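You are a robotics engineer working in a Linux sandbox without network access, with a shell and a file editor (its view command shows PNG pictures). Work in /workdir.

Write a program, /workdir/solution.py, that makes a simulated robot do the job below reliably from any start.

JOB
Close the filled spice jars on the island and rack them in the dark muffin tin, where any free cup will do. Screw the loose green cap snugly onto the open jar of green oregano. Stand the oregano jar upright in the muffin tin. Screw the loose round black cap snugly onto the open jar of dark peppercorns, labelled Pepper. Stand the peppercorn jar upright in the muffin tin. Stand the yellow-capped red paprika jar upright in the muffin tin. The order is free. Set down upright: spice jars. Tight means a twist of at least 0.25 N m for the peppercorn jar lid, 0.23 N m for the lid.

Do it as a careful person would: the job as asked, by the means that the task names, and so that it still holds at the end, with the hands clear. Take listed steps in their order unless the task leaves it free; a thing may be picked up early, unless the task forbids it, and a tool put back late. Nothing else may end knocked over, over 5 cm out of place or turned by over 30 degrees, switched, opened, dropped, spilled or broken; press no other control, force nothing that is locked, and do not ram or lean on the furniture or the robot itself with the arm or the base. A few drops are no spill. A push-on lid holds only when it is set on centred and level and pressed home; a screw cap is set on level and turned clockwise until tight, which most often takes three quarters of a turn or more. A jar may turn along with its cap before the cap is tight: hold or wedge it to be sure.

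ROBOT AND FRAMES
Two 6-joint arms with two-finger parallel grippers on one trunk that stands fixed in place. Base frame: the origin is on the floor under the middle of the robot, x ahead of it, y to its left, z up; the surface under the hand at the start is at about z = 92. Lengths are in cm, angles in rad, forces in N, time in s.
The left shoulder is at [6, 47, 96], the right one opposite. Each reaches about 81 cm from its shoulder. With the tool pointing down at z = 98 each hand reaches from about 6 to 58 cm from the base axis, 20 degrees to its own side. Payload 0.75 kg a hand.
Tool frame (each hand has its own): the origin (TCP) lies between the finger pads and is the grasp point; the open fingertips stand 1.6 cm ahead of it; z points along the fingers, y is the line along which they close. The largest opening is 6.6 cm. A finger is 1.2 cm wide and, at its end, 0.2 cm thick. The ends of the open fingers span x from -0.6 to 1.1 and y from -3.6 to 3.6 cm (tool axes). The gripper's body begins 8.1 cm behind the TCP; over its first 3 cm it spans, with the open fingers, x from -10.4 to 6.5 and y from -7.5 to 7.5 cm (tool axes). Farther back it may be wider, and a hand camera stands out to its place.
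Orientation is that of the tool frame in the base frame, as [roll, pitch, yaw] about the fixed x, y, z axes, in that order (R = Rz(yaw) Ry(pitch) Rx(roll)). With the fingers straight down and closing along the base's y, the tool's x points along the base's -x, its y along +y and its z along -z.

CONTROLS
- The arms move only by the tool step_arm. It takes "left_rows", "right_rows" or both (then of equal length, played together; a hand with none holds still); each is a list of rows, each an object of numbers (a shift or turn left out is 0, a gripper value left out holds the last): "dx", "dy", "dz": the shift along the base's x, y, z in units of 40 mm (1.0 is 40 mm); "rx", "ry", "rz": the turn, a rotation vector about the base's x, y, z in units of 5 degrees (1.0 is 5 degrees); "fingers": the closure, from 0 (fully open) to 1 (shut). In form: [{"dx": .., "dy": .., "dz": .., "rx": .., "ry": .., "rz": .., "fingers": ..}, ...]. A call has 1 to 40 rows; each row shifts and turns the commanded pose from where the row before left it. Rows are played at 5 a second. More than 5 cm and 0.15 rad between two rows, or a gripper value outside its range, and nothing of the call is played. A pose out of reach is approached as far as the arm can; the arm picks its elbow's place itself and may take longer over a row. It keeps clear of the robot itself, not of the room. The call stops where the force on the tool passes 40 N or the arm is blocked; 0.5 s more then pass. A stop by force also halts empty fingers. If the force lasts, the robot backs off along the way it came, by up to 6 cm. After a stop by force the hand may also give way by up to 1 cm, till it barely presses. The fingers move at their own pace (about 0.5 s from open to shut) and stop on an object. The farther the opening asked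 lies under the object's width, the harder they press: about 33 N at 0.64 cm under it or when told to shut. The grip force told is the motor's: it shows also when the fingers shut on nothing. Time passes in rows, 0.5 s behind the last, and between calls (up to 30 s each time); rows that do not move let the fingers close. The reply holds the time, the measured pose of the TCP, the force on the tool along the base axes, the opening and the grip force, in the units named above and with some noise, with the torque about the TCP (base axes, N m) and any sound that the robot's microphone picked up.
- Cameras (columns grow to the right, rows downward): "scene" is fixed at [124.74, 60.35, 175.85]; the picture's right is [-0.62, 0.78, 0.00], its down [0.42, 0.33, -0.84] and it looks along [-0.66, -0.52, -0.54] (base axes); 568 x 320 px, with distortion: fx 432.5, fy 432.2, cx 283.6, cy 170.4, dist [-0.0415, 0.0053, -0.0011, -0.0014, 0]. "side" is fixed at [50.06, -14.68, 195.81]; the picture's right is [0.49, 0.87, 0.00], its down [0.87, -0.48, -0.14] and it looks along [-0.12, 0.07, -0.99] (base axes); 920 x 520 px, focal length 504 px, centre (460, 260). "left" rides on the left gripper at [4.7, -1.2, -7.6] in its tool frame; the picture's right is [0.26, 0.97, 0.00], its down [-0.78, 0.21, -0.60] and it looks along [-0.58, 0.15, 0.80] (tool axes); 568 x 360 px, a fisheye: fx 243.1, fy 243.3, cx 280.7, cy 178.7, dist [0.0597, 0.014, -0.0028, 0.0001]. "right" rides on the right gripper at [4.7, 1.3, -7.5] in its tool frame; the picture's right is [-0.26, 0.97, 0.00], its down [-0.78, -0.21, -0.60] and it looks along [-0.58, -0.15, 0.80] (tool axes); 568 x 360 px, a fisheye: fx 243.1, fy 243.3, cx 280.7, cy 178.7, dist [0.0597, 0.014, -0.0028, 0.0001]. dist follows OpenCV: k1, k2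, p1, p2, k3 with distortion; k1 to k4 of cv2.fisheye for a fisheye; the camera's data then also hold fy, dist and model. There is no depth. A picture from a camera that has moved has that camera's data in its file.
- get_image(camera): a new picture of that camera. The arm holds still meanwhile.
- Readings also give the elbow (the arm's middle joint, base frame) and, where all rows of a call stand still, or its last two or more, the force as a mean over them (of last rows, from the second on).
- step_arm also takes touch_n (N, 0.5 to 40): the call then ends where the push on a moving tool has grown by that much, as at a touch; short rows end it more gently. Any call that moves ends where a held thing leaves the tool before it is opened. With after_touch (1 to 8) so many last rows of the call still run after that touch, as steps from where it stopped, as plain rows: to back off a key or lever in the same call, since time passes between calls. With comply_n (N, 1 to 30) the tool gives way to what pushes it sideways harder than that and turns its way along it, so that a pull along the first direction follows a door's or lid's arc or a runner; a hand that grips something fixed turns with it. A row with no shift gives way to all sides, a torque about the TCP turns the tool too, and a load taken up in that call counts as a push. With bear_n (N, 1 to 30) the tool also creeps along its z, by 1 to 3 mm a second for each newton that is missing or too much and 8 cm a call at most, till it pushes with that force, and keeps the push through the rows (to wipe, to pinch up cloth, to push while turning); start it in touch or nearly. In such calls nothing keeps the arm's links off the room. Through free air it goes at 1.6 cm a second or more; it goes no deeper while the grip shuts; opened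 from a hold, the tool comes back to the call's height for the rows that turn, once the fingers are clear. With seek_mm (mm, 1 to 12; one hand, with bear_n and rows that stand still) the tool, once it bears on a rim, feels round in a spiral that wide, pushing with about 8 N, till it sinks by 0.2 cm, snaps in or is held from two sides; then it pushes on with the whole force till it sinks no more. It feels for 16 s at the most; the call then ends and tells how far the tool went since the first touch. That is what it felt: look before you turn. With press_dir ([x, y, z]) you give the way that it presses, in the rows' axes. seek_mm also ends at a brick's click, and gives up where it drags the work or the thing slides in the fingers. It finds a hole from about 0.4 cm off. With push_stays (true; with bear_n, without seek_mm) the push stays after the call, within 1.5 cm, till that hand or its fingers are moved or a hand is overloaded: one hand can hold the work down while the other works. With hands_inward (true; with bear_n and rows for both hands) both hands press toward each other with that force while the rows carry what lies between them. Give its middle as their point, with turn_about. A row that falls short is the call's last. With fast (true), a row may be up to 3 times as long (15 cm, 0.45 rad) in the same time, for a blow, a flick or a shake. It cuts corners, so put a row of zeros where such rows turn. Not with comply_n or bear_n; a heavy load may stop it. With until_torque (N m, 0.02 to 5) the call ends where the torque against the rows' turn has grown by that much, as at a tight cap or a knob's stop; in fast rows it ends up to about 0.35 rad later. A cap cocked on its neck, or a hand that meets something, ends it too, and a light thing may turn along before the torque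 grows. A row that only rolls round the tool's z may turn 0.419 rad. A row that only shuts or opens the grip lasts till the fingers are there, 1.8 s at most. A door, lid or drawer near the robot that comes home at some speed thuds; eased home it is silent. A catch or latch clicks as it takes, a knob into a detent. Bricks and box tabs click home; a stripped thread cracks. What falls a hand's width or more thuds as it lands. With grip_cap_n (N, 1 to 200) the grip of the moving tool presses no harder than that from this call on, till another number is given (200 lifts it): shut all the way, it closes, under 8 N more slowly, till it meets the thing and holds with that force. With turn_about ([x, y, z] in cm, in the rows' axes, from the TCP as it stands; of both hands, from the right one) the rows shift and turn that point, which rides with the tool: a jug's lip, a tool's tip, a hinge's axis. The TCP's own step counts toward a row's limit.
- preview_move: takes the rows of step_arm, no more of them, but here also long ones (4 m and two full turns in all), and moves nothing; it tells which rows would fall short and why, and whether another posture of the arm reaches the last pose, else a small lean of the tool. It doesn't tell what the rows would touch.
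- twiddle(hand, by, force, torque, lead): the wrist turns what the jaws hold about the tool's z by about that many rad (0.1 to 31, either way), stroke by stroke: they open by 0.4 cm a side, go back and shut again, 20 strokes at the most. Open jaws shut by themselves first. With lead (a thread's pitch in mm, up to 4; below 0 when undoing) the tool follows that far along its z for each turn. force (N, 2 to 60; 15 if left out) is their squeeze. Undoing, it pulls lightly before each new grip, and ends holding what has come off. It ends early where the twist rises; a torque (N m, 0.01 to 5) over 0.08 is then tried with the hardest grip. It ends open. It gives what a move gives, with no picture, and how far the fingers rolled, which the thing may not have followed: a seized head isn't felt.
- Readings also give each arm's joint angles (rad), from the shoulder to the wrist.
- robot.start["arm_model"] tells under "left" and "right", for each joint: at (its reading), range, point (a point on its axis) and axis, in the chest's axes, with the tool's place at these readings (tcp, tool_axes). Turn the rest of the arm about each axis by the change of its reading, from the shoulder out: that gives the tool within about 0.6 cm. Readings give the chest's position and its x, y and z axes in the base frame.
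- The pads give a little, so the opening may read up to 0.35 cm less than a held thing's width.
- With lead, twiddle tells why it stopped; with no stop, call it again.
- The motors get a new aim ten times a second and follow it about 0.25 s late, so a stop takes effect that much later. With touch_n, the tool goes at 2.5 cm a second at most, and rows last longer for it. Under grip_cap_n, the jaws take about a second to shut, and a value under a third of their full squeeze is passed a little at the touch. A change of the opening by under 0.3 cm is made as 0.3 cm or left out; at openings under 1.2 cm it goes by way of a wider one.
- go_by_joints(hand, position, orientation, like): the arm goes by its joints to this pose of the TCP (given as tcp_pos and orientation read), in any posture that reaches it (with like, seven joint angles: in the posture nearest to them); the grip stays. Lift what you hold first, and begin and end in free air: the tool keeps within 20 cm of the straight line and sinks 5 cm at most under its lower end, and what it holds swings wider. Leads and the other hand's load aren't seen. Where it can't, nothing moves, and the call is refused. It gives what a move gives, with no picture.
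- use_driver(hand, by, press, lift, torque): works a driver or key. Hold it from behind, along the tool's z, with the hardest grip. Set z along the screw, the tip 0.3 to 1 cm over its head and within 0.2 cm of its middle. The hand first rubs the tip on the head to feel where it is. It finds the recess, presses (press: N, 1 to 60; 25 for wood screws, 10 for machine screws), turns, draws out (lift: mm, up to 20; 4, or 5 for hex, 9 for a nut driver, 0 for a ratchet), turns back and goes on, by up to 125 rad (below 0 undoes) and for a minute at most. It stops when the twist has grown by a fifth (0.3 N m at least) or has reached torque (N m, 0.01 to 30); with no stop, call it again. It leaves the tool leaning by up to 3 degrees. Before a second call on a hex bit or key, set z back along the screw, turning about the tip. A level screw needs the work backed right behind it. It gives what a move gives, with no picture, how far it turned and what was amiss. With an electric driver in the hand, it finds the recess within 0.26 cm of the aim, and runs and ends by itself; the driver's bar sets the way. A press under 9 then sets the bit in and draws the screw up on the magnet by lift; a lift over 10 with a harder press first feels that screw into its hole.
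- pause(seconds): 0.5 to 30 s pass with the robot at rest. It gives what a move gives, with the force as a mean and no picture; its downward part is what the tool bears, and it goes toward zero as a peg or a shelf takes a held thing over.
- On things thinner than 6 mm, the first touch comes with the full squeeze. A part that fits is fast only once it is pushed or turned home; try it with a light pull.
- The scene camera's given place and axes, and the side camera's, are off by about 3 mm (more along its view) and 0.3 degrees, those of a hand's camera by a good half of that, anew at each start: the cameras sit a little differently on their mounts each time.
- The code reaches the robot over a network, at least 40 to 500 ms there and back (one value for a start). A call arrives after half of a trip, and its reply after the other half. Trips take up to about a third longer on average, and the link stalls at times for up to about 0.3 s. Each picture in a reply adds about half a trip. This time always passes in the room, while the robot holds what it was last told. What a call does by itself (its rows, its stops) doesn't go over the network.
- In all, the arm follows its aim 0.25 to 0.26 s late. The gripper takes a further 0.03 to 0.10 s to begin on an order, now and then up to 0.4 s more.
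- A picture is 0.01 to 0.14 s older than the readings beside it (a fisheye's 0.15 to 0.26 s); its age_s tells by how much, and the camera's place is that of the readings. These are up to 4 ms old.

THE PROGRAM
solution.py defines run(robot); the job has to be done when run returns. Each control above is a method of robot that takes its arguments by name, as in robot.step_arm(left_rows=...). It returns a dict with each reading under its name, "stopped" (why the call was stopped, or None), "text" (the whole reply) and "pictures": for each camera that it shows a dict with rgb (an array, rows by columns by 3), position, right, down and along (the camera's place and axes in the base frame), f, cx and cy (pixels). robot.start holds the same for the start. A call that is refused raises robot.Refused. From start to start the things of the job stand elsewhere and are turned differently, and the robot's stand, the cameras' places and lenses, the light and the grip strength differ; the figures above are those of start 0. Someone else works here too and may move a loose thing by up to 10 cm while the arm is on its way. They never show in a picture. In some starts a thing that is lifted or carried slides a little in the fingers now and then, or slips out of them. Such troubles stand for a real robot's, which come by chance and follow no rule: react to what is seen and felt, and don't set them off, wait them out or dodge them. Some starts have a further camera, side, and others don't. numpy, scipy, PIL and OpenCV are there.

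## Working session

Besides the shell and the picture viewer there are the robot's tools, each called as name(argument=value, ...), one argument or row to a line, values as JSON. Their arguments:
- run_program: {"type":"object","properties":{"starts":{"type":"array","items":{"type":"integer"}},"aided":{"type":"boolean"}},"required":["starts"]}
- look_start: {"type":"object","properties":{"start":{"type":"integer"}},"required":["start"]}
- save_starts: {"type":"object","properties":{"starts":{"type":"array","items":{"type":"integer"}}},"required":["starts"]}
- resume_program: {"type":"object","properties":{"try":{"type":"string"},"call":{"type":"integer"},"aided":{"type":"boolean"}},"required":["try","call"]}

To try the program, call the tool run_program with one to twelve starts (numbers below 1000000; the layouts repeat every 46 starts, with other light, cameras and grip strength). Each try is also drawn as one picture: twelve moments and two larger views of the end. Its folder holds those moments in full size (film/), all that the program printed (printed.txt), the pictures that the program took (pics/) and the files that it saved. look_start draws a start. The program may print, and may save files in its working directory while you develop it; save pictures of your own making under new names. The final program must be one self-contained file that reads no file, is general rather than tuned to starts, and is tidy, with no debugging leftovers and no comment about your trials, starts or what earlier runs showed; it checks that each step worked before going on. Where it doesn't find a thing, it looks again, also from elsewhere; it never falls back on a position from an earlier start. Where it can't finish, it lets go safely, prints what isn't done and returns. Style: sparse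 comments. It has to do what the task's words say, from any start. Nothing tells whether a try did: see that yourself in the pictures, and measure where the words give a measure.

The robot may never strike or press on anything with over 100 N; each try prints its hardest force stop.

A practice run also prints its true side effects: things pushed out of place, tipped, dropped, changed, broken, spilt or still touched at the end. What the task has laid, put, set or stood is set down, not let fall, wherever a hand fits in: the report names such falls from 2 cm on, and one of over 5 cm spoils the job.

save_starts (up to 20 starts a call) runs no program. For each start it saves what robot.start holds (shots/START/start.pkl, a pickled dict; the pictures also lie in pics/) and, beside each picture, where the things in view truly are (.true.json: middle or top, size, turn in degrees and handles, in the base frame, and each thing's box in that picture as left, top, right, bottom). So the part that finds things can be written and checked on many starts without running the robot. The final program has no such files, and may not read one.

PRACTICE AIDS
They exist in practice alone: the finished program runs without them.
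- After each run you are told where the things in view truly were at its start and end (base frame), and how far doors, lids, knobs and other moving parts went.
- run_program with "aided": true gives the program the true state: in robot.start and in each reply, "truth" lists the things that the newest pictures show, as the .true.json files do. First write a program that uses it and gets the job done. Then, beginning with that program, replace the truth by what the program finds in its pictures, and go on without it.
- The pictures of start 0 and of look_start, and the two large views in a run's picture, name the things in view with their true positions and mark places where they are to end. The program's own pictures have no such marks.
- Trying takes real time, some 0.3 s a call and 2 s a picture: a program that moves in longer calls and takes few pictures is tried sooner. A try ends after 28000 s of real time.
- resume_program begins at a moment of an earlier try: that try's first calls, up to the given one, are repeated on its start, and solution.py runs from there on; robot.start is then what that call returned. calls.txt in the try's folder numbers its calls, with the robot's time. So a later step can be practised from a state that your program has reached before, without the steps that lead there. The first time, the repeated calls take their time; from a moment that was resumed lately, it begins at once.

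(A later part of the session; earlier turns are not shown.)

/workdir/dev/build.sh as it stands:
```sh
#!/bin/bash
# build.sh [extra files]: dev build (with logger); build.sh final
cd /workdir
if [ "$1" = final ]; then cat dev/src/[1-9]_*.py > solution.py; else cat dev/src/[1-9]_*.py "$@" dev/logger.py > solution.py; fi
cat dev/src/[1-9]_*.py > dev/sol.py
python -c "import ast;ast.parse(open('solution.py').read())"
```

```bash
cd /workdir; cat dev/src/7_plan.py
```

```text
# ---------------------------------------------------------------- planning

PAD = np.array([.25, 0, 0])  # where a held thing's axis crosses the pads, in the tool frame
STROKE = 90 * DEG
SEAT_TURN, FIRST_TURN = 145 * DEG, 190 * DEG  # how the hand is turned as it sets a cap on, and how far it then turns it
HOVER = 1.9  # of a carried thing over what is under it


@dataclass(frozen=True)
class Grip:
    arm: Arm
    pitch: float
    turn: float = 0  # of the fingers' heading, from the arm's own
    higher: float = 0

    def pose(self, point, back=0.0):
        """The tool's pose with its pads on the point, or that far back from it."""
        R = aim(self.arm.heading(point) + self.turn, self.pitch)
        p = point + self.higher * UP - R @ (PAD + back * UP)
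        return self.arm.drawn_in(p, R) if back else (p, R)


@dataclass(frozen=True)
class Transfer:
    thing: Thing
    take: Grip
    give: Grip
    xy: np.ndarray
    cup: int
    cost: float


def steadying(arm):
    """The grip from the side that keeps a jar from turning."""
    return Grip(arm, 10 * DEG, higher=.9)


def near_look(thing):
    return 8.5 if isinstance(thing, Jar) else 5.5


class Planner:
    """Chooses hands, grips and places. A cost of infinity means that it cannot be done."""

    def __init__(self, world):
        self.world = world

    def pose_cost(self, arm, poses, skip, spare):
        cost, posts = 0, self.world.posts(skip)
        for pose in poses:
            q = arm.solve(*pose)
            if not arm.allows(q, -.08 * spare) or abs(q[3]) > min(1.05, 2 * abs(q[4]) + .05):
                return np.inf
            gap = self.world.clearance(arm_points(arm, q), posts)
            if gap < .8 + .4 * spare:
                return np.inf
            stretch = 8 * max(0, .9 - q[2]) + 20 * max(0, .72 - q[2]) + 3 * max(0, q[2] - 2.5)
            cost = max(cost, 2 * max(0, 2.4 - gap) + stretch + .7 * abs(q[3]))
        return cost

    def grip_cost(self, grip, thing, foot, spare=1, skip=()):
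        """Cost of holding the thing at that place, of coming and going, and of lifting it from there."""
        point, near = foot + thing.grip_height * UP, near_look(thing)
        lift = 0 if thing in self.world.caps else HOVER + (TIN_TOP - CUP_FLOOR) * (foot[2] > TABLE)
        poses = [grip.pose(point), grip.pose(point + lift * UP), grip.pose(point, near / 2), grip.pose(point, near)]
        if norm(poses[2][0] - poses[0][0] + near / 2 * poses[0][1][:, 2]) * abs(np.sin(grip.turn)) > .7:
            return np.inf
        return self.pose_cost(grip.arm, poses, [thing, *skip], spare) + .4 * abs(grip.turn)

    def best_grip(self, arm, pitch, thing, foot, spare=1, skip=()):
        best = np.inf, None
        widest = 140 if pitch > 70 * DEG else 40
        for turn in sorted(np.arange(-widest, widest + 1, 20) * DEG, key=abs):
            if best[0] > .4 * abs(turn):
                grip = Grip(arm, pitch, turn)
                best = min(best, (self.grip_cost(grip, thing, foot, spare, skip), grip), key=lambda pair: pair[0])
        return best

    def ways_to_take(self, thing):
        pitches = (90, 75, 60, 48, 36, 26) if isinstance(thing, Jar) else (90, 78, 66, 54)
        for arm, pitch in itertools.product(self.world.arms, pitches):
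            if arm.reach(thing.xy) < 80:
                cost, grip = self.best_grip(arm, pitch * DEG, thing, thing.foot(), 0)
                if grip:
                    yield cost + abs(pitch - (60 if isinstance(thing, Jar) else 90)) / 40, grip

    def way_cost(self, thing, take, give, xy, cup):
        """Cost of having to lift a jar over other things on its way."""
        arm, (p, R) = take.arm, take.pose(thing.grip_point())
        hover = at(xy, thing.grip_height + (TABLE if cup is None else TIN_TOP) + HOVER)
        start, goal = arm.solve(p + HOVER * UP, R), arm.solve(*give.pose(hover))
        least, load = 14, Load(thing, take, thing.foot(), (p, R))
        for _, rise, _ in self.world.ways(arm, start, goal, self.world.posts([thing]), load, BULGES[:9]):
            least = min(least, rise)
            if least < 1:
                return 0
        return .6 * least

    def transfer(self, thing, places, takes=None, routed=True):
        """The cheapest carry to one of the places, each given as (cost, xy, cup)."""
        takes, best, routes = list(self.ways_to_take(thing)) if takes is None else takes, None, 0
        options = sorted(((a + b + (norm(xy - thing.xy) / 10 if cup is None else 0), take, xy, cup)
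                          for (a, take), (b, xy, cup) in itertools.product(takes, places)), key=lambda option: option[0])
        for cost, take, xy, cup in options:
            if best and best.cost <= cost or routes > 16:
                break
            if take.arm.reach(xy) < 60 + 20 * np.cos(take.pitch):
                more, give = self.best_grip(take.arm, take.pitch, thing, at(xy, TABLE if cup is None else CUP_FLOOR))
                if give and (not best or cost + more < best.cost) and routed and isinstance(thing, Jar):
                    more, routes = more + self.way_cost(thing, take, give, xy, cup), routes + 1
                if give and (not best or cost + more < best.cost):
                    best = Transfer(thing, take, give, xy, cup, cost + more)
        return best

    def has_room(self, thing, xy, spare=0):
        world = self.world
        good = (world.counter.grid.lookup(world.counter.room, xy) >= 3.5 + spare) & (world.tin.distance(xy) > 3 + spare)
        for other in world.standing():
            if other is not thing:
                good &= norm(xy - other.xy) > 5.5 + spare
        return good

    def spots(self, thing, cell=3):
        """Bare places on the counter for this thing."""
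        xy = self.world.counter.grid.xy[::cell, ::cell].reshape(-1, 2)
        return xy[self.has_room(thing, xy, 2) & (xy[:, 0] < self.world.tin.x)]

    def free_cups(self):
        """The empty cups as places; the longer the way to them over the tin, the more they cost."""
        tin, taken = self.world.tin, [jar.cup for jar in self.world.jars if jar.racked] + self.world.blocked
        cups = tin.place(CUPS)[:, :2]
        over_tin = (tin.distance(cups[:, None] - np.arange(30)[:, None] * [1, 0]) < 0).sum(1)
        reach = np.min([arm.reach(cups) for arm in self.world.arms], 0)
        return [(max(0, over_tin[k] - 7) / 4, cups[k], k) for k in range(len(cups)) if k not in taken and reach[k] < 79]

    def cups_for(self, jar, later):
        """The cups that the jar can be stood in, each with its cost, which counts the later jars too, and the grip's."""
        world, home = self.world, (jar.xy, jar.base, jar.cup)
        for cost, xy, cup in sorted(self.free_cups(), key=lambda place: place[0]):
            ease = min(self.best_grip(arm, pitch * DEG, jar, at(xy, CUP_FLOOR), 1.5, world.loose())[0]
                       for arm, pitch in itertools.product(world.arms, (60, 48, 36, 26)))
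            if ease < np.inf:
                jar.xy, jar.base, jar.cup = xy, CUP_FLOOR, cup
                onward = self.outlook(later)
                jar.xy, jar.base, jar.cup = home
                yield cost + onward, ease, xy, cup

    def outlook(self, jars):
        """The cost of racking these jars."""
        least = 15 * len(jars)
        for cost, ease, _, _ in self.cups_for(jars[0], jars[1:]) if jars else ():
            least = min(least, cost + ease)
            if least < 1.5 * len(jars):
                break
        return least

    def to_tin(self, jar):
        """The next carry that brings the jar into the tin, or to where a hand can do so."""
        cups = list(self.cups_for(jar, [other for other in self.world.jars if other is not jar and not other.racked]))
        cups = [(cost - min(option[0] for option in cups), xy, cup) for cost, _, xy, cup in cups]
        best = self.transfer(jar, cups)
        if best and best.cost < 6:
            return best
        home, takes, relays = jar.xy, list(self.ways_to_take(jar)), []
        spots = self.spots(jar, 4)
        spots = spots[norm(spots - home) > 6]
        for arm in self.world.arms:
            ease = abs(arm.reach(spots) - 55) / 10 + norm(spots - home) / 12
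            for xy in spots[np.argsort(ease)[:6]]:
                jar.xy = xy
                onward = self.transfer(jar, cups, [way for way in self.ways_to_take(jar) if way[1].arm is arm])
                jar.xy = home
                if onward:
                    relays.append((onward.cost + 3, xy, None))
        relay = self.transfer(jar, relays, takes)
        return min(filter(None, (best, relay)), key=lambda plan: plan.cost, default=None)

    def twist_grip(self, arm, xy):
        """The screwing hand at mid-stroke, with its narrow side to the steadying hand."""
        return Grip(arm, DOWN, wrap(self.world.other(arm).heading(xy) - arm.heading(xy)))

    def station_cost(self, arm, jar, xy, spare):
        """Cost of closing the jar at xy with this arm from above and the other one from the side."""
        holder, middle = self.world.other(arm), self.twist_grip(arm, xy)
        if not (26 < arm.reach(xy) < 49.2 - spare and 40 < holder.reach(xy) < 78 - spare):
            return np.inf
        hold, top = at(xy, TABLE + jar.grip_height), at(xy, TABLE + jar.closed_height + .3)
        side = [steadying(holder).pose(hold, back) for back in (0, 4, 8)]
        above = [replace(middle, turn=middle.turn + k * STROKE / 2).pose(top) for k in (-1, 0, 1)]
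        cost = self.pose_cost(holder, side, [jar, jar.cap], spare)
        return cost + self.pose_cost(arm, above, [jar], spare) if cost < np.inf else cost

    def seat_cost(self, arm, jar, xy, spare):
        """Cost of capping the jar at xy with this arm, and of tightening it there or elsewhere."""
        if not 26 < arm.reach(xy) < 50.5 - spare:
            return np.inf
        top = at(xy, TABLE + jar.closed_height + .6)
        poses = [Grip(arm, DOWN, SEAT_TURN - turn).pose(top) for turn in np.linspace(0, FIRST_TURN, 5)]
        cost = self.pose_cost(arm, poses, [jar, jar.cap], spare)
        return cost + min(7, *(self.station_cost(either, jar, xy, spare) for either in self.world.arms))

    def to_close(self, jar):
        """For the next step in closing the jar: its cost, the screwing arm, and the carry that comes first, if any."""
        best, takes = (np.inf, None, None), list(self.ways_to_take(jar))
        cost_at, toll = (self.station_cost, 4) if jar.capped else (self.seat_cost, 8)
        for arm in self.world.arms:
            fetch = 0 if jar.capped or self.cap_grip(arm, jar.cap) else 3 + max(0, arm.reach(jar.cap.xy) - 55) / 5
            best = min(best, (cost_at(arm, jar, jar.xy, 0) + fetch, arm, None), key=lambda option: option[0])
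            if best[0] > toll + fetch:
                spots = sorted(self.spots(jar, 2), key=lambda xy: norm(xy - jar.xy))
                places = ((cost_at(arm, jar, xy, 1.5), xy, None) for xy in spots)
                plan = self.transfer(jar, list(itertools.islice((p for p in places if p[0] < np.inf), 40)), takes)
                if plan:
                    best = min(best, (plan.cost + toll + fetch, arm, plan), key=lambda option: option[0])
        return best

    def cap_grip(self, arm, cap):
        return self.best_grip(arm, DOWN, cap, cap.foot(), 0)[1]

    def within_reach(self, arm, cap):
        """A carry that brings the cap to where this arm can take it from above, or else nearer to there."""
        spots = sorted(self.spots(cap, 2), key=lambda xy: norm(xy - cap.xy))
        near = (xy for xy in spots if arm.reach(xy) < 54 and self.best_grip(arm, DOWN, cap, at(xy, TABLE))[1])
        places = [(abs(arm.reach(xy) - 48) / 6, xy, None) for xy in itertools.islice(near, 15)]
        nearer = [(arm.reach(xy) / 3, xy, None) for xy in spots if arm.reach(xy) < arm.reach(cap.xy) - 4]
        return self.transfer(cap, places) or self.transfer(cap, nearer)

    def make_room(self, jar):
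        """A carry that takes the nearest other thing away from a jar for which there is no plan."""
        others = [t for t in self.world.standing() if t is not jar and t.base == TABLE]
        for other in sorted(others, key=lambda thing: norm(thing.xy - jar.xy)):
            places = [(max(0, 25 - norm(xy - jar.xy)) / 2, xy, None) for xy in self.spots(other) if norm(xy - other.xy) > 6]
            plan = self.transfer(other, places)
            if plan:
                return plan
        return None

    def next_step(self):
        """What to do now: ("carry", transfer), ("cap", arm, jar) or ("tighten", arm, jar)."""
        todo = [jar for jar in self.world.jars if not jar.racked and jar.xy is not None]
        for jar in todo:
            plan = jar.tight and self.to_tin(jar)
            if plan:
                return "carry", plan
        options = [(*self.to_close(jar), jar) for jar in todo if not jar.tight and (jar.capped or jar.cap.xy is not None)]
        for cost, arm, plan, jar in sorted(options, key=lambda option: option[0] - 4 * option[3].capped):
            if arm is None:
                continue
            if plan:
                return "carry", plan
            if jar.capped:
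                return "tighten", arm, jar
            if self.cap_grip(arm, jar.cap):
                return "cap", arm, jar
            plan = self.within_reach(arm, jar.cap)
            if plan:
                return "carry", plan
        for jar in todo:
            plan = self.make_room(jar)
            if plan:
                return "carry", plan
        raise Trouble("no way was found to go on")
```

```bash
cd /workdir; cat dev/src/8_eyes.py; cat dev/trace.py dev/logger.py
```

```text
# ---------------------------------------------------------------- looking

SURVEY = ((60, 0), (35, 0), (65, 80), (90, 0), (65, -80))  # pitches and rolls of the hand, in degrees


class Moved(Trouble):
    """Something is no longer where the plan had it."""


class Eyes:
    def __init__(self, link, world):
        self.link, self.world = link, world
        arms, pictures = {arm.name: arm for arm in world.arms}, link.last["pictures"]
        self.cameras = {name: Camera(name, arms.get(name)) for name in pictures}
        self.lens = {arm: View(pictures[arm.name], self.cameras[arm.name]) for arm in world.arms}

    def picture(self, name):
        view = View(self.link.call("get_image", camera=name)["pictures"][name], self.cameras[name])
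        for arm in self.world.arms:
            if arm is not view.camera.arm:
                view.hide_arm(arm)
        if self.world.counter:
            classify(view, self.world.counter.points, self.world.standing() + self.world.loads())
        return view

    def look(self, arm):
        self.link.call("pause", seconds=.5)
        return self.picture(arm.name)

    def overview(self):
        return [self.picture(name) for name, camera in self.cameras.items() if not camera.arm]

    def look_from_above(self, arm, points, pitch, roll=0):
        """A picture from well above the counter, from where the hand's camera sees these points best."""
        lens, best = self.lens[arm], (-1, None)
        room = cv2.distanceTransform(1 - lens.hidden, cv2.DIST_L2, 3)
        for turn, radius, z in itertools.product(np.arange(-30, 31, 10) * DEG, range(26, 64, 6), (113, 117, 122, 128)):
            heading = arm.heading(points.mean(0)) + turn
            q = arm.solve(arm.polar(heading, radius, z), aim(heading, pitch * DEG, roll * DEG))
            if arm.allows(q) and q[2] > .8 and arm_points(arm, q)[:, 2].min() > TABLE + 18:
                pos, R = lens.placed(lens.camera.errors, q)
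                size = np.sqrt(pos[2] - points[:, 2]) / norm(points - pos) ** 1.5
                score = np.minimum(sample(room, lens.project(points, pos, R)), 25) @ size
                best = max(best, (score, q), key=lambda pair: pair[0])
        arm.swing_to(best[1])
        return self.look(arm)

    def first_tin(self, fixed):
        tin, score = search_tin(fixed)
        for arm in self.world.arms:
            if score < .55:
                view = self.look_from_above(arm, Tin(62, 0, 90 * DEG).edges()[0], 50)
                tin, score = max((tin, score), search_tin([view], blur=1.6), key=lambda pair: pair[1])
                arm.park()
        return tin

    def survey(self):
        """Finds the tin, calibrates all cameras and both arms on it, and maps the counter."""
        world, matches = self.world, []
        for arm in world.arms:
            arm.park()
        views = self.overview()
        tin = self.first_tin(views)
        for arm in world.arms:
            own = []
            for pitch, roll in SURVEY:
                views.append(self.look_from_above(arm, tin.edges()[0], pitch, roll))
                match = match_tin(views[-1], tin, turn_to_tin(views[-1], tin))
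                if match:
                    own.append((views[-1], match))
                    calibrate(own, tin)
            arm.park()
            if len(own) < 3:
                raise Trouble("the muffin tin was not found")
            matches += own
        for _ in range(2):
            tin = calibrate(matches, tin)[0]
            for view in views:
                view.recalibrate()
            matches = [(view, match) for view in views if (match := match_tin(view, tin, view.R))]
        world.tin = tin
        points = Grid(tin.xy - 30, tin.xy + 30, 1).plane(TABLE).reshape(-1, 3)
        for view in views:
            classify(view, points[abs(tin.distance(points) - 6) < 4], [tin])
        world.counter = Counter(views, tin)
        views += self.scan()
        self.find(views)
        world.counter = Counter(views, tin, world.standing())

    def scan(self, places=((20, 80), (-5, 65))):
        """Pictures of the strip of counter between the robot and the tin."""
        views, tin = [], self.world.tin
        for arm in self.world.arms:
            for middle, pitch in places:
                points = Grid((tin.x - 33, -16), (tin.x - 14, 17), 3).plane(TABLE + 3).reshape(-1, 3)
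                views.append(self.look_from_above(arm, points + [0, arm.side * middle, 0], pitch))
            arm.park()
        return views

    def search(self, attempt):
        """Finds the tin and all loose things anew, from other places at each attempt."""
        world = self.world
        views = self.overview() + self.scan((((25, 75), (0, 70)), ((35, 60), (12, 90), (-15, 55)))[attempt % 2])
        bare = [view.without([jar for jar in world.jars if jar.racked]) for view in views]
        if not any(refit_tin(view, world.tin) for view in bare):
            tin = search_tin(bare, world.tin.xy - 36, world.tin.xy + 36)[0]
            tin.yaw += np.pi * round((world.tin.yaw - tin.yaw) / np.pi)
            world.move_tin(next(filter(None, (refit_tin(view, tin) for view in bare[::-1])), world.tin))
        self.find(views)

    def spot(self, views, thing):
        """The place where the views show the thing's colours and edges best: how well, and where."""
        world, grid = self.world, Grid((20, -80), (85, 80), .6)
        votes, best = vote(views, thing, grid, world.tin, world.standing())[0], (.05, None)
        votes *= (world.counter.grid.lookup(world.counter.inside, grid.xy) > 1.5) & (world.tin.distance(grid.xy) > 1.5)
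        for other in world.standing():
            votes[norm(grid.xy - other.xy) < 3.5] = 0
        for _ in range(3):
            xy, score = grid.best(votes)
            votes[norm(grid.xy - xy) < 4] = 0
            if score > .25:
                near = sorted(views, key=lambda view: norm(view.pos - at(xy, TABLE)))
                fits = sorted(itertools.islice(filter(None, (self.examine(view, thing, xy) for view in near)), 5),
                              key=lambda pair: -pair[0])
                if fits:
                    best = max(best, (score * np.mean([fit for fit, _ in fits[:3]]), fits[0][1]), key=lambda pair: pair[0])
        return best

    def find(self, views):
        """Places all loose things, and tells whether a cap that was brought to its jar sits on it."""
        jars = [jar for jar in self.world.jars if not jar.racked]
        for thing in jars + self.world.caps:
            thing.xy = None
        for jar in jars:
            if jar.offered and not jar.tight:
                jar.wear_cap(jar.closed_height + .2)
                on_jar, jar.xy = self.spot(views, jar)
                if on_jar < max(.15, self.spot(views, jar.cap)[0]):
                    jar.lose_cap()
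                    jar.xy = None
            if jar.xy is None:
                jar.xy = self.spot(views, jar)[1]
            if not jar.capped:
                jar.cap.xy = self.spot(views, jar.cap)[1]

    def clear_view(self, view, thing, xy):
        """The view without whatever stands before the thing."""
        nearer = [t for t in self.world.standing() if t is not thing and norm(t.xy - view.pos[:2]) < norm(xy - view.pos[:2])]
        return view.without(nearer + self.world.loads())

    def examine(self, view, thing, xy):
        """How well the thing fits near xy and where exactly, or None if the view cannot tell."""
        view = self.clear_view(view, thing, xy)
        if shows(view, thing, at(xy, thing.base)) is None:
            return None
        foot, fit = fit_shape(view, thing.shape, at(xy, thing.base))
        return fit * (shows(view, thing, foot) or 0), foot[:2]

    def check_others(self, view, target):
        for thing in self.world.loose():
            if thing is not target and thing.xy is not None and norm(thing.xy - view.pos[:2]) < 30:
                clear = self.clear_view(view, thing, thing.xy)
                shades = [shows(clear, thing, thing.foot() + shift) for shift in circle(5)]
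                if None not in shades and max(shades) < .15:
                    raise Moved(f"the {thing.name} is not where it was")

    def check_tin(self, view):
        """Corrects the tin's place from a hand's view, or at least makes sure that it is still there."""
        world = self.world
        covering = world.standing() + world.loads()
        tin = refit_tin(view.without(covering), world.tin)
        if tin:
            return world.move_tin(tin)
        for view in self.overview():
            tin = refit_tin(view.without(covering), world.tin)
            if tin and norm(tin.xy - world.tin.xy) < 1.2:
                return
        raise Moved("the muffin tin is not where it was")

    def locate(self, view, thing):
        """Corrects the thing's place from a close view. Returns by how much."""
        others = [t for t in self.world.standing() if t is not thing]
        grid = Grid(thing.xy - 12, thing.xy + 12, .4)
        votes = vote([view], thing, grid, self.world.tin, others + self.world.loads())[0]
        best = .13, None
        for trust, xy in ((1.25, thing.xy), (1, grid.best(votes)[0])):
            fit, xy = self.examine(view, thing, xy) or (0, xy)
            if all(norm(xy - other.xy) > 2.5 for other in others):
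                best = max(best, (trust * fit, xy), key=lambda pair: pair[0])
        if best[1] is None:
            raise Moved(f"the {thing.name} is not where it was")
        shift, ray = best[1] - thing.xy, thing.grip_point() - view.pos
        depth = shift @ unit(ray[:2])
        if -unit(ray)[2] < .35 and abs(depth) < 3:  # a level view says little about distance
            shift -= depth * unit(ray[:2])
        thing.xy = thing.xy + shift
        return norm(shift)

    def stands(self, view, jar):
        """Whether the racked jar's cap is seen right above its cup."""
        cup = at(self.world.tin.place(CUPS[jar.cup]), jar.base)
        foot, fit = fit_shape(self.clear_view(view, jar, jar.xy), jar.top, cup)
        return fit > .25 and norm(foot - cup) < 1.3

    def check_racked(self, view, jar):
        if not self.stands(view, jar):
            raise Moved(f"the {jar.name} cannot be made out in its cup")

    def note_jar(self, view, load):
        """Keeps the look of a held jar, to tell later whether it has moved in the fingers."""
        load.shape = load.thing.shape + (Pattern(view, load.thing.radius, (.3, 7.6), *load.placed()),)
        load.fit = fit_shape(view, load.shape, *load.placed(), np.zeros((1, 3)), 0)[1]

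    def track_jar(self, view, load):
        """Corrects how the held jar sits in the fingers; unseen, it is taken to hang by its top. Returns the change."""
        (foot, axes), (p, R) = load.placed(), load.arm.pose()
        across = unit(np.cross(R[:, 1], p - view.pos))
        ways = np.array([.6 * across, 2 * np.cross(across, R[:, 1]), R[:, 1]])

        def best(foot, axes, tilts, reach):
            fits = [(*fit_shape(view, load.shape, p + turn @ (foot - p), turn @ axes, ways, reach), turn @ axes)
                    for turn in rot(np.outer(tilts, R[:, 1]) * DEG)]
            return max(fits, key=lambda fit: fit[1] - .1 * norm(fit[2][:, 2] - axes[:, 2]))

        still = fit_shape(view, load.shape, foot, axes, ways / 2, 0)[1]
        if still > .8 * load.fit:
            return 0
        taken, upright = load.placed(as_taken=True)
        found, _, turned = best(taken - 2 * upright[:, 2], upright, np.arange(-30, 31, 6), (6, 1.5, 0))
        found, fit, turned = best(found, turned, np.arange(-4.5, 5, 1.5), (.6, .3, 0))
        if max(fit, still) < .22:
            load.put(taken - (load.thing.height - load.thing.grip_height - .5) * upright[:, 2], upright[:, 2])
            load.seen = False
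        elif fit > still + .07:
            load.put(found, turned[:, 2])
            load.seen = True
            self.note_jar(view, load)
        elif load.seen:
            load.fit = still
        return norm(load.placed()[0] - foot)

    def measure_cap(self, view, load):
        """Corrects where the held cap sits between the fingers. Returns how far it has slid down."""
        (foot, axes), R = load.placed(), load.arm.pose()[1]
        axis = axes[:, 2]
        level = np.array([np.cross(R[:, 1], axis), R[:, 1]])
        fits = [fit_shape(view, load.shape, foot - slide * axis, axes, level, .6) for slide in (0, .45, .9)]
        found, fit = max(fits, key=lambda pair: pair[1] - .08 * (foot - pair[0]) @ axis)
        if fit < .25:
            return 0
        load.put(found, axis)
        return (foot - found) @ axis

    def cap_in_place(self, view, load):
        """Whether the held cap's near edge, which is seen against the counter, is still where it was."""
        foot, axes = load.placed()
        return norm(fit_shape(view, load.thing.shape[1:2], foot, axes, axes.T[:2], .6)[0] - foot) < .3




def tstr(*keys):
    return ' '.join('%s(%.1f,%.1f,%.1f y%d t%s)' % (t['name'][:3] + t['name'][-3:], *t['centre'], t['yaw'], t.get('tilt')) for t in LOG.truth or [] if any(k in t['name'] for k in keys or ('lid', 'jar')))
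def ncall(): return len(LOG.log) - 1 + OFFSET
OFFSET = 0
def _wrap(cls, name, after):
    f = getattr(cls, name)
    def g(self, *a, **k):
        r = f(self, *a, **k); after(self, r, *a, **k); return r
    setattr(cls, name, g)
import sys as _sys, types as _types
_sys.modules['solmod'] = _m = _types.ModuleType('solmod')
for _k, _v in list(globals().items()):
    if isinstance(_v, type) and _v.__module__ == __name__: _v.__module__ = 'solmod'; setattr(_m, _k, _v)
def save_state(job):
    import pickle
    rb = job.link.robot; job.link.robot = None; pickle.dump(job, open('state%d.pkl' % ncall(), 'wb')); job.link.robot = rb
def load_state(robot, run, n):
    global OFFSET
    import pickle
    job = pickle.load(open('/workdir/runs/%s/state%d.pkl' % (run, n), 'rb')); job.link.robot = robot; OFFSET = n
    jars, caps = make_things()
    for old, new in zip(job.world.jars + job.world.caps, jars + caps):
        state = {k: getattr(old, k) for k in ('xy', 'base', 'capped', 'tight', 'cup', 'cap', 'offered') if hasattr(old, k)}; h = old.height
        old.__dict__ = {**new.__dict__, **state}
    for j in job.world.jars:
        if j.cap and j.capped: j.wear_cap(j.closed_height + .2 * (not j.tight))
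    for c in job.eyes.cameras.values(): c.__dict__.setdefault('counter_shade', None)
    return job
def _step(self, r):
    a = r[1]
    print('#%d' % ncall(), '%s%s%d%s' % (a.thing.name[:3], a.take.arm.name[0].upper(), round(a.take.pitch / DEG), '>%d,%d' % tuple(a.xy) if a.cup is None else '=%d' % a.cup) if r[0] == 'carry' else r[0][0].upper() + a.name[0] + r[2].name[:3], end=' ')
_wrap(Planner, 'next_step', _step)
def _surv(self, r):
    import pickle
    pickle.dump(({n: c.errors for n, c in self.cameras.items()}, (self.world.tin.x, self.world.tin.y, self.world.tin.yaw)), open('cal.pkl', 'wb'))
_wrap(Eyes, 'survey', _surv)
_ostep = Job.step
def _jstep(self): save_state(self); _ostep(self)
Job.step = _jstep

_oinit = Trouble.__init__
def _tinit(self, *a): _oinit(self, *a); print('!#%d' % ncall(), end=' ')
Trouble.__init__ = _tinit

def note(*a):
    with open('details.txt', 'a') as f: print('#%d' % ncall(), *a, file=f)
def tnear(thing, xy=None):
    T = [t for t in LOG.truth or [] if ('lid' in t['name'] if 'cap' in thing.name else t['name'].endswith('jar'))]
    return min(T, key=lambda t: norm(np.array(t['centre'][:2]) - (thing.xy if xy is None else xy)), default=None)
def terr(thing):
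    t = tnear(thing); return None if t is None else (thing.xy - t['centre'][:2]).round(2)
_wrap(Eyes, 'locate', lambda s, r, v, t: note('loc', t.name[:3], 'd%.0f' % norm(v.pos - t.grip_point()), 'shift %.2f' % r, 'err', terr(t)))
def _ml(s, r, v, l):
    foot, axes = l.placed(); t = tnear(l.thing, foot[:2]); half = {'pap': 5, 'ore': 5, 'pep': 6.15, 'gre': .9, 'bla': 1.1}[l.thing.name[:3]]
    note('load', l.thing.name[:3], 'moved %.2f fit %.2f' % (r, l.fit), 'foot', foot.round(1), 't%d' % (np.arccos(min(1, axes[2, 2])) / DEG), t and 'err %s t%d' % ((foot + half * axes[:, 2] - t['centre']).round(1), t['tilt']), 'o%.2f' % l.arm.opening())
    if r > .4: print('~%.1f%s' % (r, '' if l.seen else '?'), end=' ')
_wrap(Eyes, 'measure_cap', _ml); _wrap(Eyes, 'track_jar', _ml)
def _seat(s, r, g, j, aside):
    t, c = tnear(j), tnear(j.cap, j.xy); note('seat', j.name[:3], r, aside, t and (np.subtract(c['centre'], t['centre']).round(1), c['tilt'], t['tilt'])); print('S' if r else 's', end=' ')
_wrap(Job, 'seat', _seat)
def _stands(s, r, v, j):
    cup = at(s.world.tin.place(CUPS[j.cup]), j.base); foot, fit = fit_shape(s.clear_view(v, j, j.xy), j.top, cup); t = tnear(j)
    note('stands', j.name[:3], r, '%.2f' % fit, (foot - cup)[:2], t and (t['centre'], t['tilt']))
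_wrap(Eyes, 'stands', _stands)
def _sn(s, r, a):
    L = LOG.log; i = max(k for k in range(len(L)) if 'until_torque' in L[k][1])
    note('snug', r, ['%.0f:%.2f' % (x[2][a.name + '_joint angles'][6] / DEG, x[2][a.name + '_moment'][2]) for x in L[i - 1:]])
_wrap(Job, 'snug', _sn)
_wrap(Eyes, 'spot', lambda s, r, v, t: note('spot', t.name[:3], '%.2f' % r[0], r[1]))
_wrap(Job, 'grasp', lambda s, r, a, t: note('grasp', t.name[:3], a.opening()))


import pickle as _pk, traceback as _tb, time as _time
np.set_printoptions(precision=2, suppress=True, linewidth=170)
_run = run
class _Log:
    def __init__(s, robot):
        s._r = robot; s.start = robot.start; s.Refused = robot.Refused; s.log = [('start', {}, robot.start)]; s.truth = robot.start.get('truth')
    def __getattr__(s, name):
        def f(**k):
            r = getattr(s._r, name)(**k); s.log.append((name, k, r)); s.truth = r.get('truth') or s.truth
            for l in r['text'].split('\n'):
                if not l.startswith(('left_', 'right_', 'chest', 'clock', 'taken', 'head')) and 'joints allow' not in l and 'torque grew' not in l and 'stops so far' not in l and l.strip(): print('   #%d' % (len(s.log) - 1), name, l[:75])
            return r
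        return f
def run(robot):
    global LOG
    LOG = r = _Log(robot)
    try: _run(r)
    except Exception: print(''.join(l + '\n' for l in _tb.format_exc().split('\n') if l.strip(' ~^'))[-900:])
    finally:
        _pk.dump(r.log, open('log.pkl', 'wb')); print('calls', len(r.log), 'pictures', sum(n == 'get_image' for n, _, _ in r.log), 'cpu %.0f' % _time.process_time())
```

```bash
cd /workdir; dev/build.sh dev/trace.py; cat dev/src/3_view.py
```

```text
# ---------------------------------------------------------------- pictures

FINGER_HULLS = (
    np.array([(x, y, 1.65) for x in (-.2, .95) for y in (0, .25)]
             + [(x, y, -4.8) for x in (-1.5, 2.7) for y in (0, 3.2)]),
    np.array([(x, y, z) for x in (-2, 2.7) for y in (0, 3.5) for z in (-4.6, -10)]),
)


class Camera:
    """A camera and its errors: six joint zeros if it rides on an arm, then a turn and a shift on its mount."""

    def __init__(self, name, arm=None):
        self.name, self.arm = name, arm
        self.errors = np.zeros(12)
        self.counter_shade = None
        self.spread = (np.r_[np.array([1.7, .5, .5, 3, 3, 4, .2, .2, .2]) * DEG, .13, .13, .22] if arm
                       else np.r_[np.zeros(6), np.full(3, .3 * DEG), np.full(3, .35)])


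class View:
    """One picture with its lens, its place and the parts that the robot hides."""

    def __init__(self, picture, camera):
        self.camera, arm = camera, camera.arm
        self.log = np.log(picture["rgb"].astype(np.float32) + 6)
        self.grey = np.ascontiguousarray(self.log.mean(2))
        self.colours, self.fields = None, {}
        self.focal = np.array([picture["f"], picture.get("fy", picture["f"])])
        self.centre = np.array([picture["cx"], picture["cy"]])
        self.fisheye = picture.get("model") == "fisheye"
        self.dist = np.array(picture.get("dist", [0] * 5), float)
        u, _, v = np.linalg.svd(np.column_stack([picture["right"], picture["down"], picture["along"]]))
        self.joints = arm.joints() - arm.zero if arm else np.zeros(6)
        p, R = self.carrier(self.joints)
        self.mount = (picture["position"] - p) @ R, R.T @ u @ v
        self.recalibrate()
        self.hidden = np.ones(self.grey.shape, np.uint8)
        self.hidden[3:-3, 3:-3] = 0
        if arm:
            self.hide_fingers(arm)

    def carrier(self, q):
        return self.camera.arm.pose(q) if self.camera.arm else (np.zeros(3), np.eye(3))

    def placed(self, errors, q=None):
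        p, R = self.carrier(self.joints + errors[:6] if q is None else q)
        return p + R @ (self.mount[0] + errors[9:]), R @ rot(errors[6:9]) @ self.mount[1]

    def recalibrate(self):
        self.pos, self.R = self.placed(self.camera.errors)

    def project(self, points, pos=None, R=None):
        q = (points - (self.pos if pos is None else pos)) @ (self.R if R is None else R)
        x, y, z = np.moveaxis(q, -1, 0)
        k = self.dist
        if self.fisheye:
            r = np.hypot(x, y) + 1e-9
            t = np.arctan2(r, z)
            s = np.minimum(t * t, 2.5)
            m = t * (1 + s * (k[0] + s * (k[1] + s * (k[2] + s * k[3])))) / r
            u, v = x * m, y * m
        else:
            z = np.maximum(z, 1e-3)
            x, y = np.clip(x / z, -1.5, 1.5), np.clip(y / z, -1.5, 1.5)
            s = x * x + y * y
            m = 1 + s * (k[0] + s * (k[1] + s * k[4]))
            u = x * m + 2 * k[2] * x * y + k[3] * (s + 2 * x * x)
            v = y * m + k[2] * (s + 2 * y * y) + 2 * k[3] * x * y
        return np.stack([u, v], -1) * self.focal + self.centre

    def sees(self, uv):
        pixel = np.clip(uv + .5, 0, np.array(self.hidden.shape[::-1]) - 1).astype(int)
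        return self.hidden[pixel[..., 1], pixel[..., 0]] == 0

    def hide(self, corners, margin=1):
        """Masks the convex body with these corners."""
        t = np.linspace(0, 1, 7)[:, None, None, None]
        points = (corners[:, None] * t + corners[None] * (1 - t)).reshape(-1, 3)
        points = points[unit(points - self.pos) @ self.R[:, 2] > .1]
        if len(points):
            hull = cv2.convexHull(self.project(points).astype(np.int32))
            cv2.fillConvexPoly(self.hidden, hull, 1)
            cv2.polylines(self.hidden, [hull], True, 1, 2 * margin + 1)

    def without(self, bodies):
        view = copy.copy(self)
        view.hidden = self.hidden.copy()
        for body in bodies:
            view.hide(body.corners())
        return view

    def hide_fingers(self, arm):
        p, R = arm.pose()
        for hull, side in itertools.product(FINGER_HULLS, (-1, 1)):
            self.hide(p + ((hull + [0, arm.opening() / 2, 0]) * [1, side, 1]) @ R.T, 5)
        rows, columns = np.indices(self.hidden.shape)
        self.hidden[np.hypot(columns - self.centre[0], rows - self.centre[1]) > 1.12 * self.focal[0]] = 1

    def hide_arm(self, arm):
        elbow, wrist, p, R = arm.chain(arm.joints())
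        cube = np.array(list(itertools.product((-1, 1), repeat=3)))
        base = arm.shoulder - 8 * UP
        for a, b in ((base, arm.shoulder), (arm.shoulder, elbow), (elbow, wrist), (wrist, p - 10 * R[:, 2])):
            self.hide(np.vstack([a + 4.5 * cube, b + 4.5 * cube]))
        wide = arm.opening() / 2
        self.hide(p + np.vstack([cube * [1, wide + .5, 0] + [0, 0, 1.6], cube * [2.7, 7.6, 2.7] - [0, 0, 7.8]]) @ R.T)
        self.hide(p + (cube * [9, 2.4, 3.4] - [2.5, 0, 11]) @ R.T)

    def outline(self, points, tangents, outward, pos=None, R=None):
        """Pixels of edge points and the edges' outward normals in the picture."""
        uv = self.project(points, pos, R)
        along = unit(self.project(points + .02 * tangents, pos, R) - uv)
        normal = along[..., ::-1] * [1, -1]
        flip = np.sign(((self.project(points + .02 * outward, pos, R) - uv) * normal).sum(-1))
        return uv, normal * flip[..., None]

    def find_edges(self, image, uv, normal, reach, least):
        """Nearest strong rise of the image along each normal: its pixel, and whether there is one."""
        t = np.arange(-reach - 1, reach + 1.01, .25)
        profile = sample(image, uv[:, None] + t[:, None] * normal[:, None])
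        rise, t = profile[:, 4:] - profile[:, :-4], t[2:-2]
        k = (rise * np.exp(-.35 * (t / reach) ** 2)).argmax(1)
        found = uv + t[k][:, None] * normal
        return found, (rise[np.arange(len(k)), k] > least) & (k > 0) & (k < len(t) - 1) & self.sees(found)


def slopes(image, blur, scale):
    """Gradient of a picture, saturated so that weak and strong edges count alike."""
    smooth = cv2.GaussianBlur(image, (0, 0), blur)
    g = np.dstack([cv2.Sobel(smooth, cv2.CV_32F, 1, 0), cv2.Sobel(smooth, cv2.CV_32F, 0, 1)]) / 8
    return (g / (norm(g)[..., None] + scale)).astype(np.float32)


class Grid:
    """Cells on a level plane; rows run along x, columns along y."""

    def __init__(self, low, high, cell):
        self.low, self.cell = np.array(low, float), cell
        self.xy = np.stack(np.meshgrid(*[np.arange(a, b, cell) for a, b in zip(low, high)], indexing="ij"), -1)

    def plane(self, z):
        return np.dstack([self.xy, np.full(self.xy.shape[:2], z)])

    def best(self, score):
        k = np.unravel_index(score.argmax(), score.shape)
        return self.xy[k], float(score[k])

    def lookup(self, values, points):
        k = np.round((points[..., :2] - self.low) / self.cell).astype(int)
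        return values[np.clip(k[..., 0], 0, values.shape[0] - 1), np.clip(k[..., 1], 0, values.shape[1] - 1)]
```

run_program(
  starts=[1,6],
  aided=true,
)

```text
start 1: the program ran to its end; ended at 664 s after 408 calls; force stops 0; side effects: none; picture: runs/024_start1/film.png
truly, at the start (base frame, cm): spice jar middle [43.1, 15.5, 97.0], turned -89.0 degrees; muffin tin middle [65.5, 15.9, 93.6], turned 85.0 degrees; peppercorn jar middle [38.0, -0.7, 98.1], turned -164.0 degrees; spice jar middle [47.4, -13.0, 97.0], turned 46.0 degrees; grill dial middle [60.7, -51.3, 97.3], turned to 0.0 degrees (shut 0.0, open 230.0); lid middle [47.4, -13.0, 101.4], turned 46.0 degrees; middle island drawer middle [46.4, -33.0, 77.6], slid to 0.0 (shut 0.0, open 37.0)
truly, at the end (base frame, cm): spice jar middle [56.6, 12.5, 97.4], turned -175.0 degrees; muffin tin middle [65.4, 15.7, 93.6], turned 84.0 degrees; peppercorn jar middle [58.3, 28.5, 98.5], turned 157.0 degrees; spice jar middle [55.8, 4.4, 97.4], turned 52.0 degrees; grill dial middle [60.7, -51.3, 97.3], turned to 0.0 degrees (shut 0.0, open 230.0); peppercorn jar lid middle [58.3, 28.5, 104.0], turned 45.0 degrees
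truly, parts that move: grill dial turns from 0 (shut) to 230 (open) degrees: 0 at the start, 0 to 0 on the way, 0 at the end; middle island drawer slides from 0 (shut) to 370 (open) mm: 0 at the start, 0 to 0 on the way, 0 at the end; left island drawer slides from 0 (shut) to 370 (open) mm: 0 at the start, 0 to 0 on the way, 0 at the end
#50 papR36=2 #102 Clore S #132 oreL60>32,20 #161 Tlore #200 oreL60=5 #251 pepL60>40,14 #283 Clpep S #314 Tlpep #357 pepL60=11 All three jars are closed and racked.
calls 409 pictures 113 cpu 35

start 6: the program ran to its end; ended at 634 s after 444 calls; force stops 0; side effects: none; picture: runs/024_start6/film.png
truly, at the start (base frame, cm): spice jar middle [36.8, 11.6, 97.0], turned 116.0 degrees; muffin tin middle [62.0, -4.0, 93.6], turned -90.0 degrees; peppercorn jar middle [39.6, -5.1, 98.1], turned -37.0 degrees; spice jar middle [40.4, -29.8, 97.0], turned -116.0 degrees; peppercorn jar lid middle [35.0, -12.0, 93.1], turned -90.0 degrees; lid middle [35.0, 2.0, 92.9], turned -90.0 degrees; lid middle [40.4, -29.8, 101.4], turned -116.0 degrees; left island drawer middle [46.4, 21.0, 77.6], slid to 0.0 (shut 0.0, open 37.0)
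truly, at the end (base frame, cm): spice jar middle [53.7, 8.1, 97.4], turned 11.0 degrees; muffin tin middle [62.0, -3.9, 93.6], turned -90.0 degrees; peppercorn jar middle [53.7, -16.0, 98.5], turned -163.0 degrees; spice jar middle [53.6, -7.9, 97.4], turned -100.0 degrees; grill dial middle [60.7, -51.3, 97.3], turned to 0.0 degrees (shut 0.0, open 230.0)
truly, parts that move: left island drawer slides from 0 (shut) to 370 (open) mm: 0 at the start, 0 to 0 on the way, 0 at the end; grill dial turns from 0 (shut) to 230 (open) degrees: 0 at the start, 0 to 0 on the way, 0 at the end; middle island drawer slides from 0 (shut) to 370 (open) mm: 0 at the start, 0 to 0 on the way, 0 at the end
#50 papR60=5 ~1.7 #107 Clore S #135 oreL60>34,12 #159 Tlore #226 oreL60=11 #281 pepR60>42,-16 #317 Crpep S #346 Trpep #395 pepR60=2 All three jars are closed and racked.
calls 445 pictures 112 cpu 38
```

View /workdir/runs/024_start6/film.png

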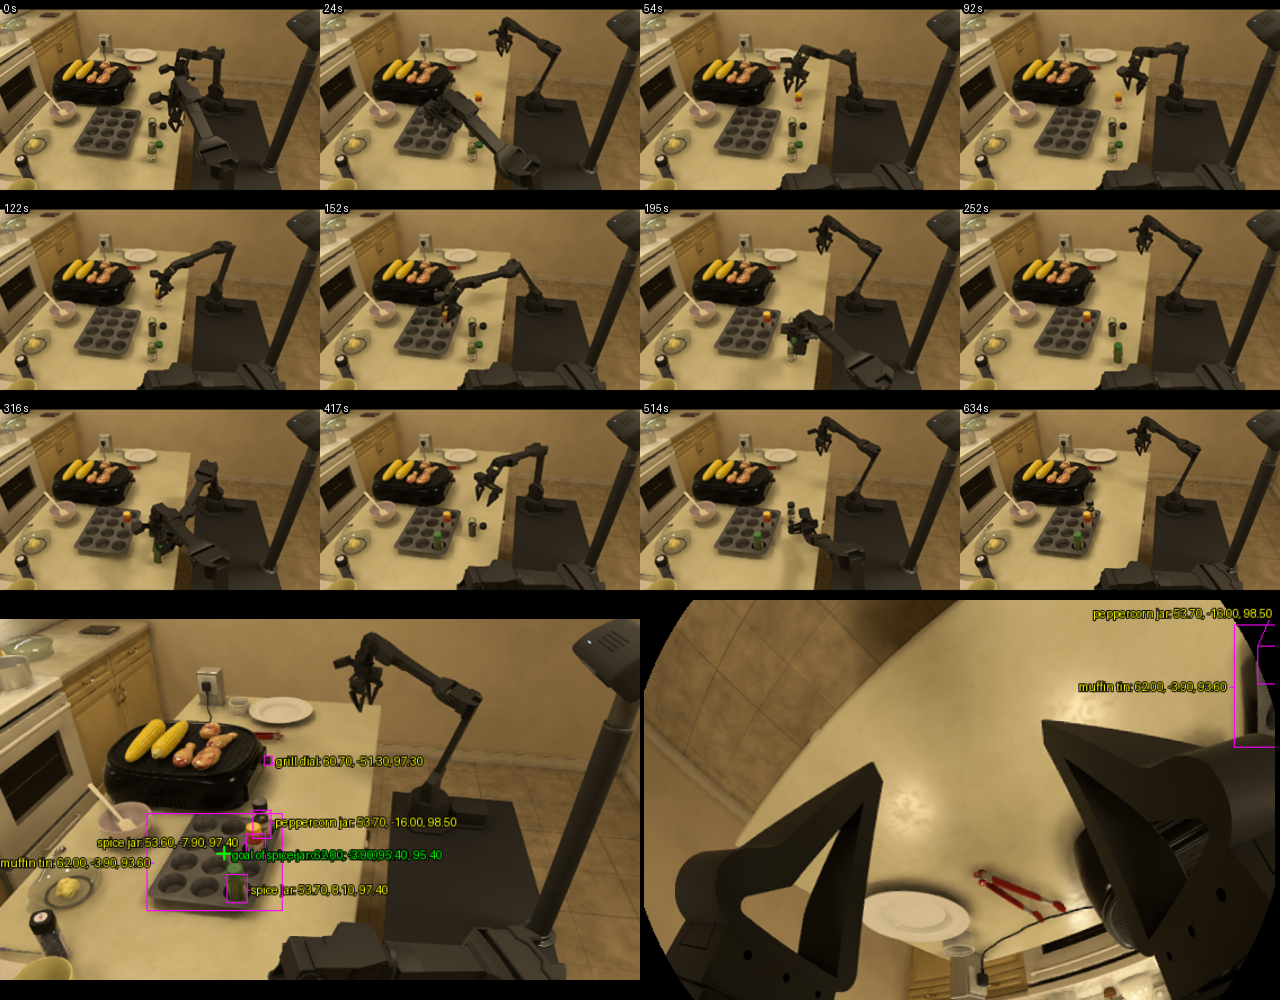

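```bash
cd /workdir; ls runs/024_start6; grep -E "seat|snug|stands|grasp" runs/024_start*/details.txt | cut -c6-220; grep load runs/024_start6/details.txt | head -20
```

```text
cal.pkl
calls.txt
details.txt
film
film.png
log.pkl
pics
printed.txt
solution.py
state107.pkl
state135.pkl
state159.pkl
state226.pkl
state281.pkl
state317.pkl
state346.pkl
state395.pkl
state50.pkl
024_start1/details.txt:#64 grasp pap 4.1
024_start1/details.txt:#101 stands pap True 0.76 [0.45 0.4 ] ([55.9, 4.4, 97.4], 0)
024_start1/details.txt:#116 grasp gre 3.72
024_start1/details.txt:#127 seat ore True 0 (array([0. , 0.1, 4.8]), 1, 1)
024_start1/details.txt:#144 grasp ore 4.14
024_start1/details.txt:#172 grasp ore 4.1
024_start1/details.txt:#180 grasp gre 3.76
024_start1/details.txt:#186 grasp gre 3.76
024_start1/details.txt:#192 snug True ['160:0.06', '78:-0.30', '78:0.21', '77:0.49', '75:0.49', '73:0.50', '72:0.55']
024_start1/details.txt:#212 grasp ore 4.14
024_start1/details.txt:#250 stands ore True 0.65 [-0.1   0.02] ([56.6, 12.5, 97.4], 0)
024_start1/details.txt:#262 grasp pep 4.41
024_start1/details.txt:#297 grasp bla 3.72
024_start1/details.txt:#309 seat pep True 0 (array([0. , 0.1, 5.7]), 1, 1)
024_start1/details.txt:#328 grasp pep 4.41
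024_start1/details.txt:#336 grasp bla 3.72
024_start1/details.txt:#343 grasp bla 3.72
024_start1/details.txt:#349 snug True ['149:0.05', '88:-0.22', '87:0.11', '87:0.47', '85:0.52', '83:0.52', '81:0.53']
024_start1/details.txt:#369 grasp pep 4.52
024_start1/details.txt:#407 stands pep True 0.52 [-0.15  0.04] ([58.3, 28.5, 98.5], 0)
024_start6/details.txt:#62 grasp pap 4.15
024_start6/details.txt:#106 stands pap True 0.80 [-0.25  0.  ] ([53.5, -8.0, 97.4], 0)
024_start6/details.txt:#118 grasp gre 3.77
024_start6/details.txt:#130 seat ore True 0 (array([-0.1,  0. ,  4.8]), 1, 1)
024_start6/details.txt:#146 grasp ore 4.12
024_start6/details.txt:#177 grasp ore 4.0
024_start6/details.txt:#191 grasp gre 3.77
024_start6/details.txt:#200 grasp gre 3.77
024_start6/details.txt:#211 grasp gre 3.74
024_start6/details.txt:#218 snug True ['165:-0.05', '155:-0.31', '155:0.22', '154:0.50', '152:0.53', '150:0.51', '148:0.48', '147:0.72']
024_start6/details.txt:#242 grasp ore 4.12
024_start6/details.txt:#280 stands ore True 0.64 [0.02 0.14] ([53.7, 8.1, 97.4], 0)
024_start6/details.txt:#294 grasp pep 4.52
024_start6/details.txt:#329 grasp bla 3.68
024_start6/details.txt:#341 seat pep True 0 (array([-0.1, -0.2,  5.7]), 1, 1)
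024_start6/details.txt:#358 grasp pep 4.26
024_start6/details.txt:#368 grasp bla 3.74
024_start6/details.txt:#376 grasp bla 3.68
024_start6/details.txt:#383 grasp bla 3.74
024_start6/details.txt:#387 snug True ['55:-0.05', '59:-0.52', '59:-0.04', '59:0.50', '61:0.55']
024_start6/details.txt:#408 grasp pep 4.38
024_start6/details.txt:#443 stands pep True 0.66 [0.02 0.  ] ([53.7, -16.0, 98.5], 0)
#65 load pap moved 1.66 fit 0.64 foot [ 40.2 -30.1  92.6] t1 err [-0.3 -0.3  0.2] t1 o4.12
#67 load pap moved 0.00 fit 0.64 foot [ 40.1 -30.2  94. ] t1 err [-0.3 -0.4  0.1] t1 o4.12
#69 load pap moved 0.00 fit 0.64 foot [ 37.7 -27.8  94.4] t1 err [-0.3 -0.4  0.2] t1 o4.12
#71 load pap moved 0.00 fit 0.64 foot [ 35.5 -25.6  93.8] t0 err [-0.3 -0.3  0.2] t1 o4.12
#73 load pap moved 0.00 fit 0.64 foot [ 34.8 -23.1  93.4] t0 err [-0.2 -0.4  0.1] t1 o4.12
#75 load pap moved 0.00 fit 0.64 foot [ 35.8 -20.2  93.8] t0 err [-0.3 -0.4  0.1] t1 o4.12
#77 load pap moved 0.00 fit 0.64 foot [ 38.4 -17.4  93.8] t0 err [-0.2 -0.4  0.1] t1 o4.12
#79 load pap moved 0.00 fit 0.64 foot [ 42.4 -14.5  93.6] t0 err [-0.2 -0.4  0.2] t1 o4.12
#81 load pap moved 0.00 fit 0.64 foot [ 44.5 -13.3  95.7] t0 err [-0.2 -0.5  0.1] t1 o4.12
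#83 load pap moved 0.00 fit 0.64 foot [ 46.4 -12.1  96.9] t0 err [-0.1 -0.4  0.3] t1 o4.12
#85 load pap moved 0.00 fit 0.64 foot [ 49.4 -10.7  96.3] t0 err [-0.2 -0.5  0.2] t1 o4.12
#87 load pap moved 0.00 fit 0.64 foot [52.2 -9.2 96.4] t0 err [-0.1 -0.4  0.2] t1 o4.12
#89 load pap moved 0.00 fit 0.64 foot [53.8 -8.4 96.8] t0 err [-0.1 -0.5  0.1] t1 o4.12
#96 load pap moved 0.00 fit 0.64 foot [53.6 -8.3 94. ] t0 err [-0.1 -0.5  0.2] t1 o4.12
#98 load pap moved 0.00 fit 0.64 foot [53.6 -8.4 92.9] t0 err [-0.1 -0.5  0.2] t2 o4.12
#101 load pap moved 0.16 fit 0.63 foot [53.8 -8.3 92.6] t1 err [-0.1 -0.4  0.2] t1 o4.12
#120 load gre moved 0.00 fit 0.00 foot [35.1  1.8 93.8] t0 err [ 0.1 -0.2 -0. ] t0 o3.77
#149 load ore moved 0.00 fit 0.57 foot [36.6 12.  93.6] t0 err [ 0.2 -0.2 -0. ] t1 o4.12
#151 load ore moved 0.00 fit 0.57 foot [34.2 11.8 94.4] t0 err [ 0.2 -0.2  0.1] t1 o4.12
#155 load ore moved 0.00 fit 0.57 foot [34.2 11.7 92.1] t1 err [ 0.3 -0.2  0.1] t0 o4.12
```

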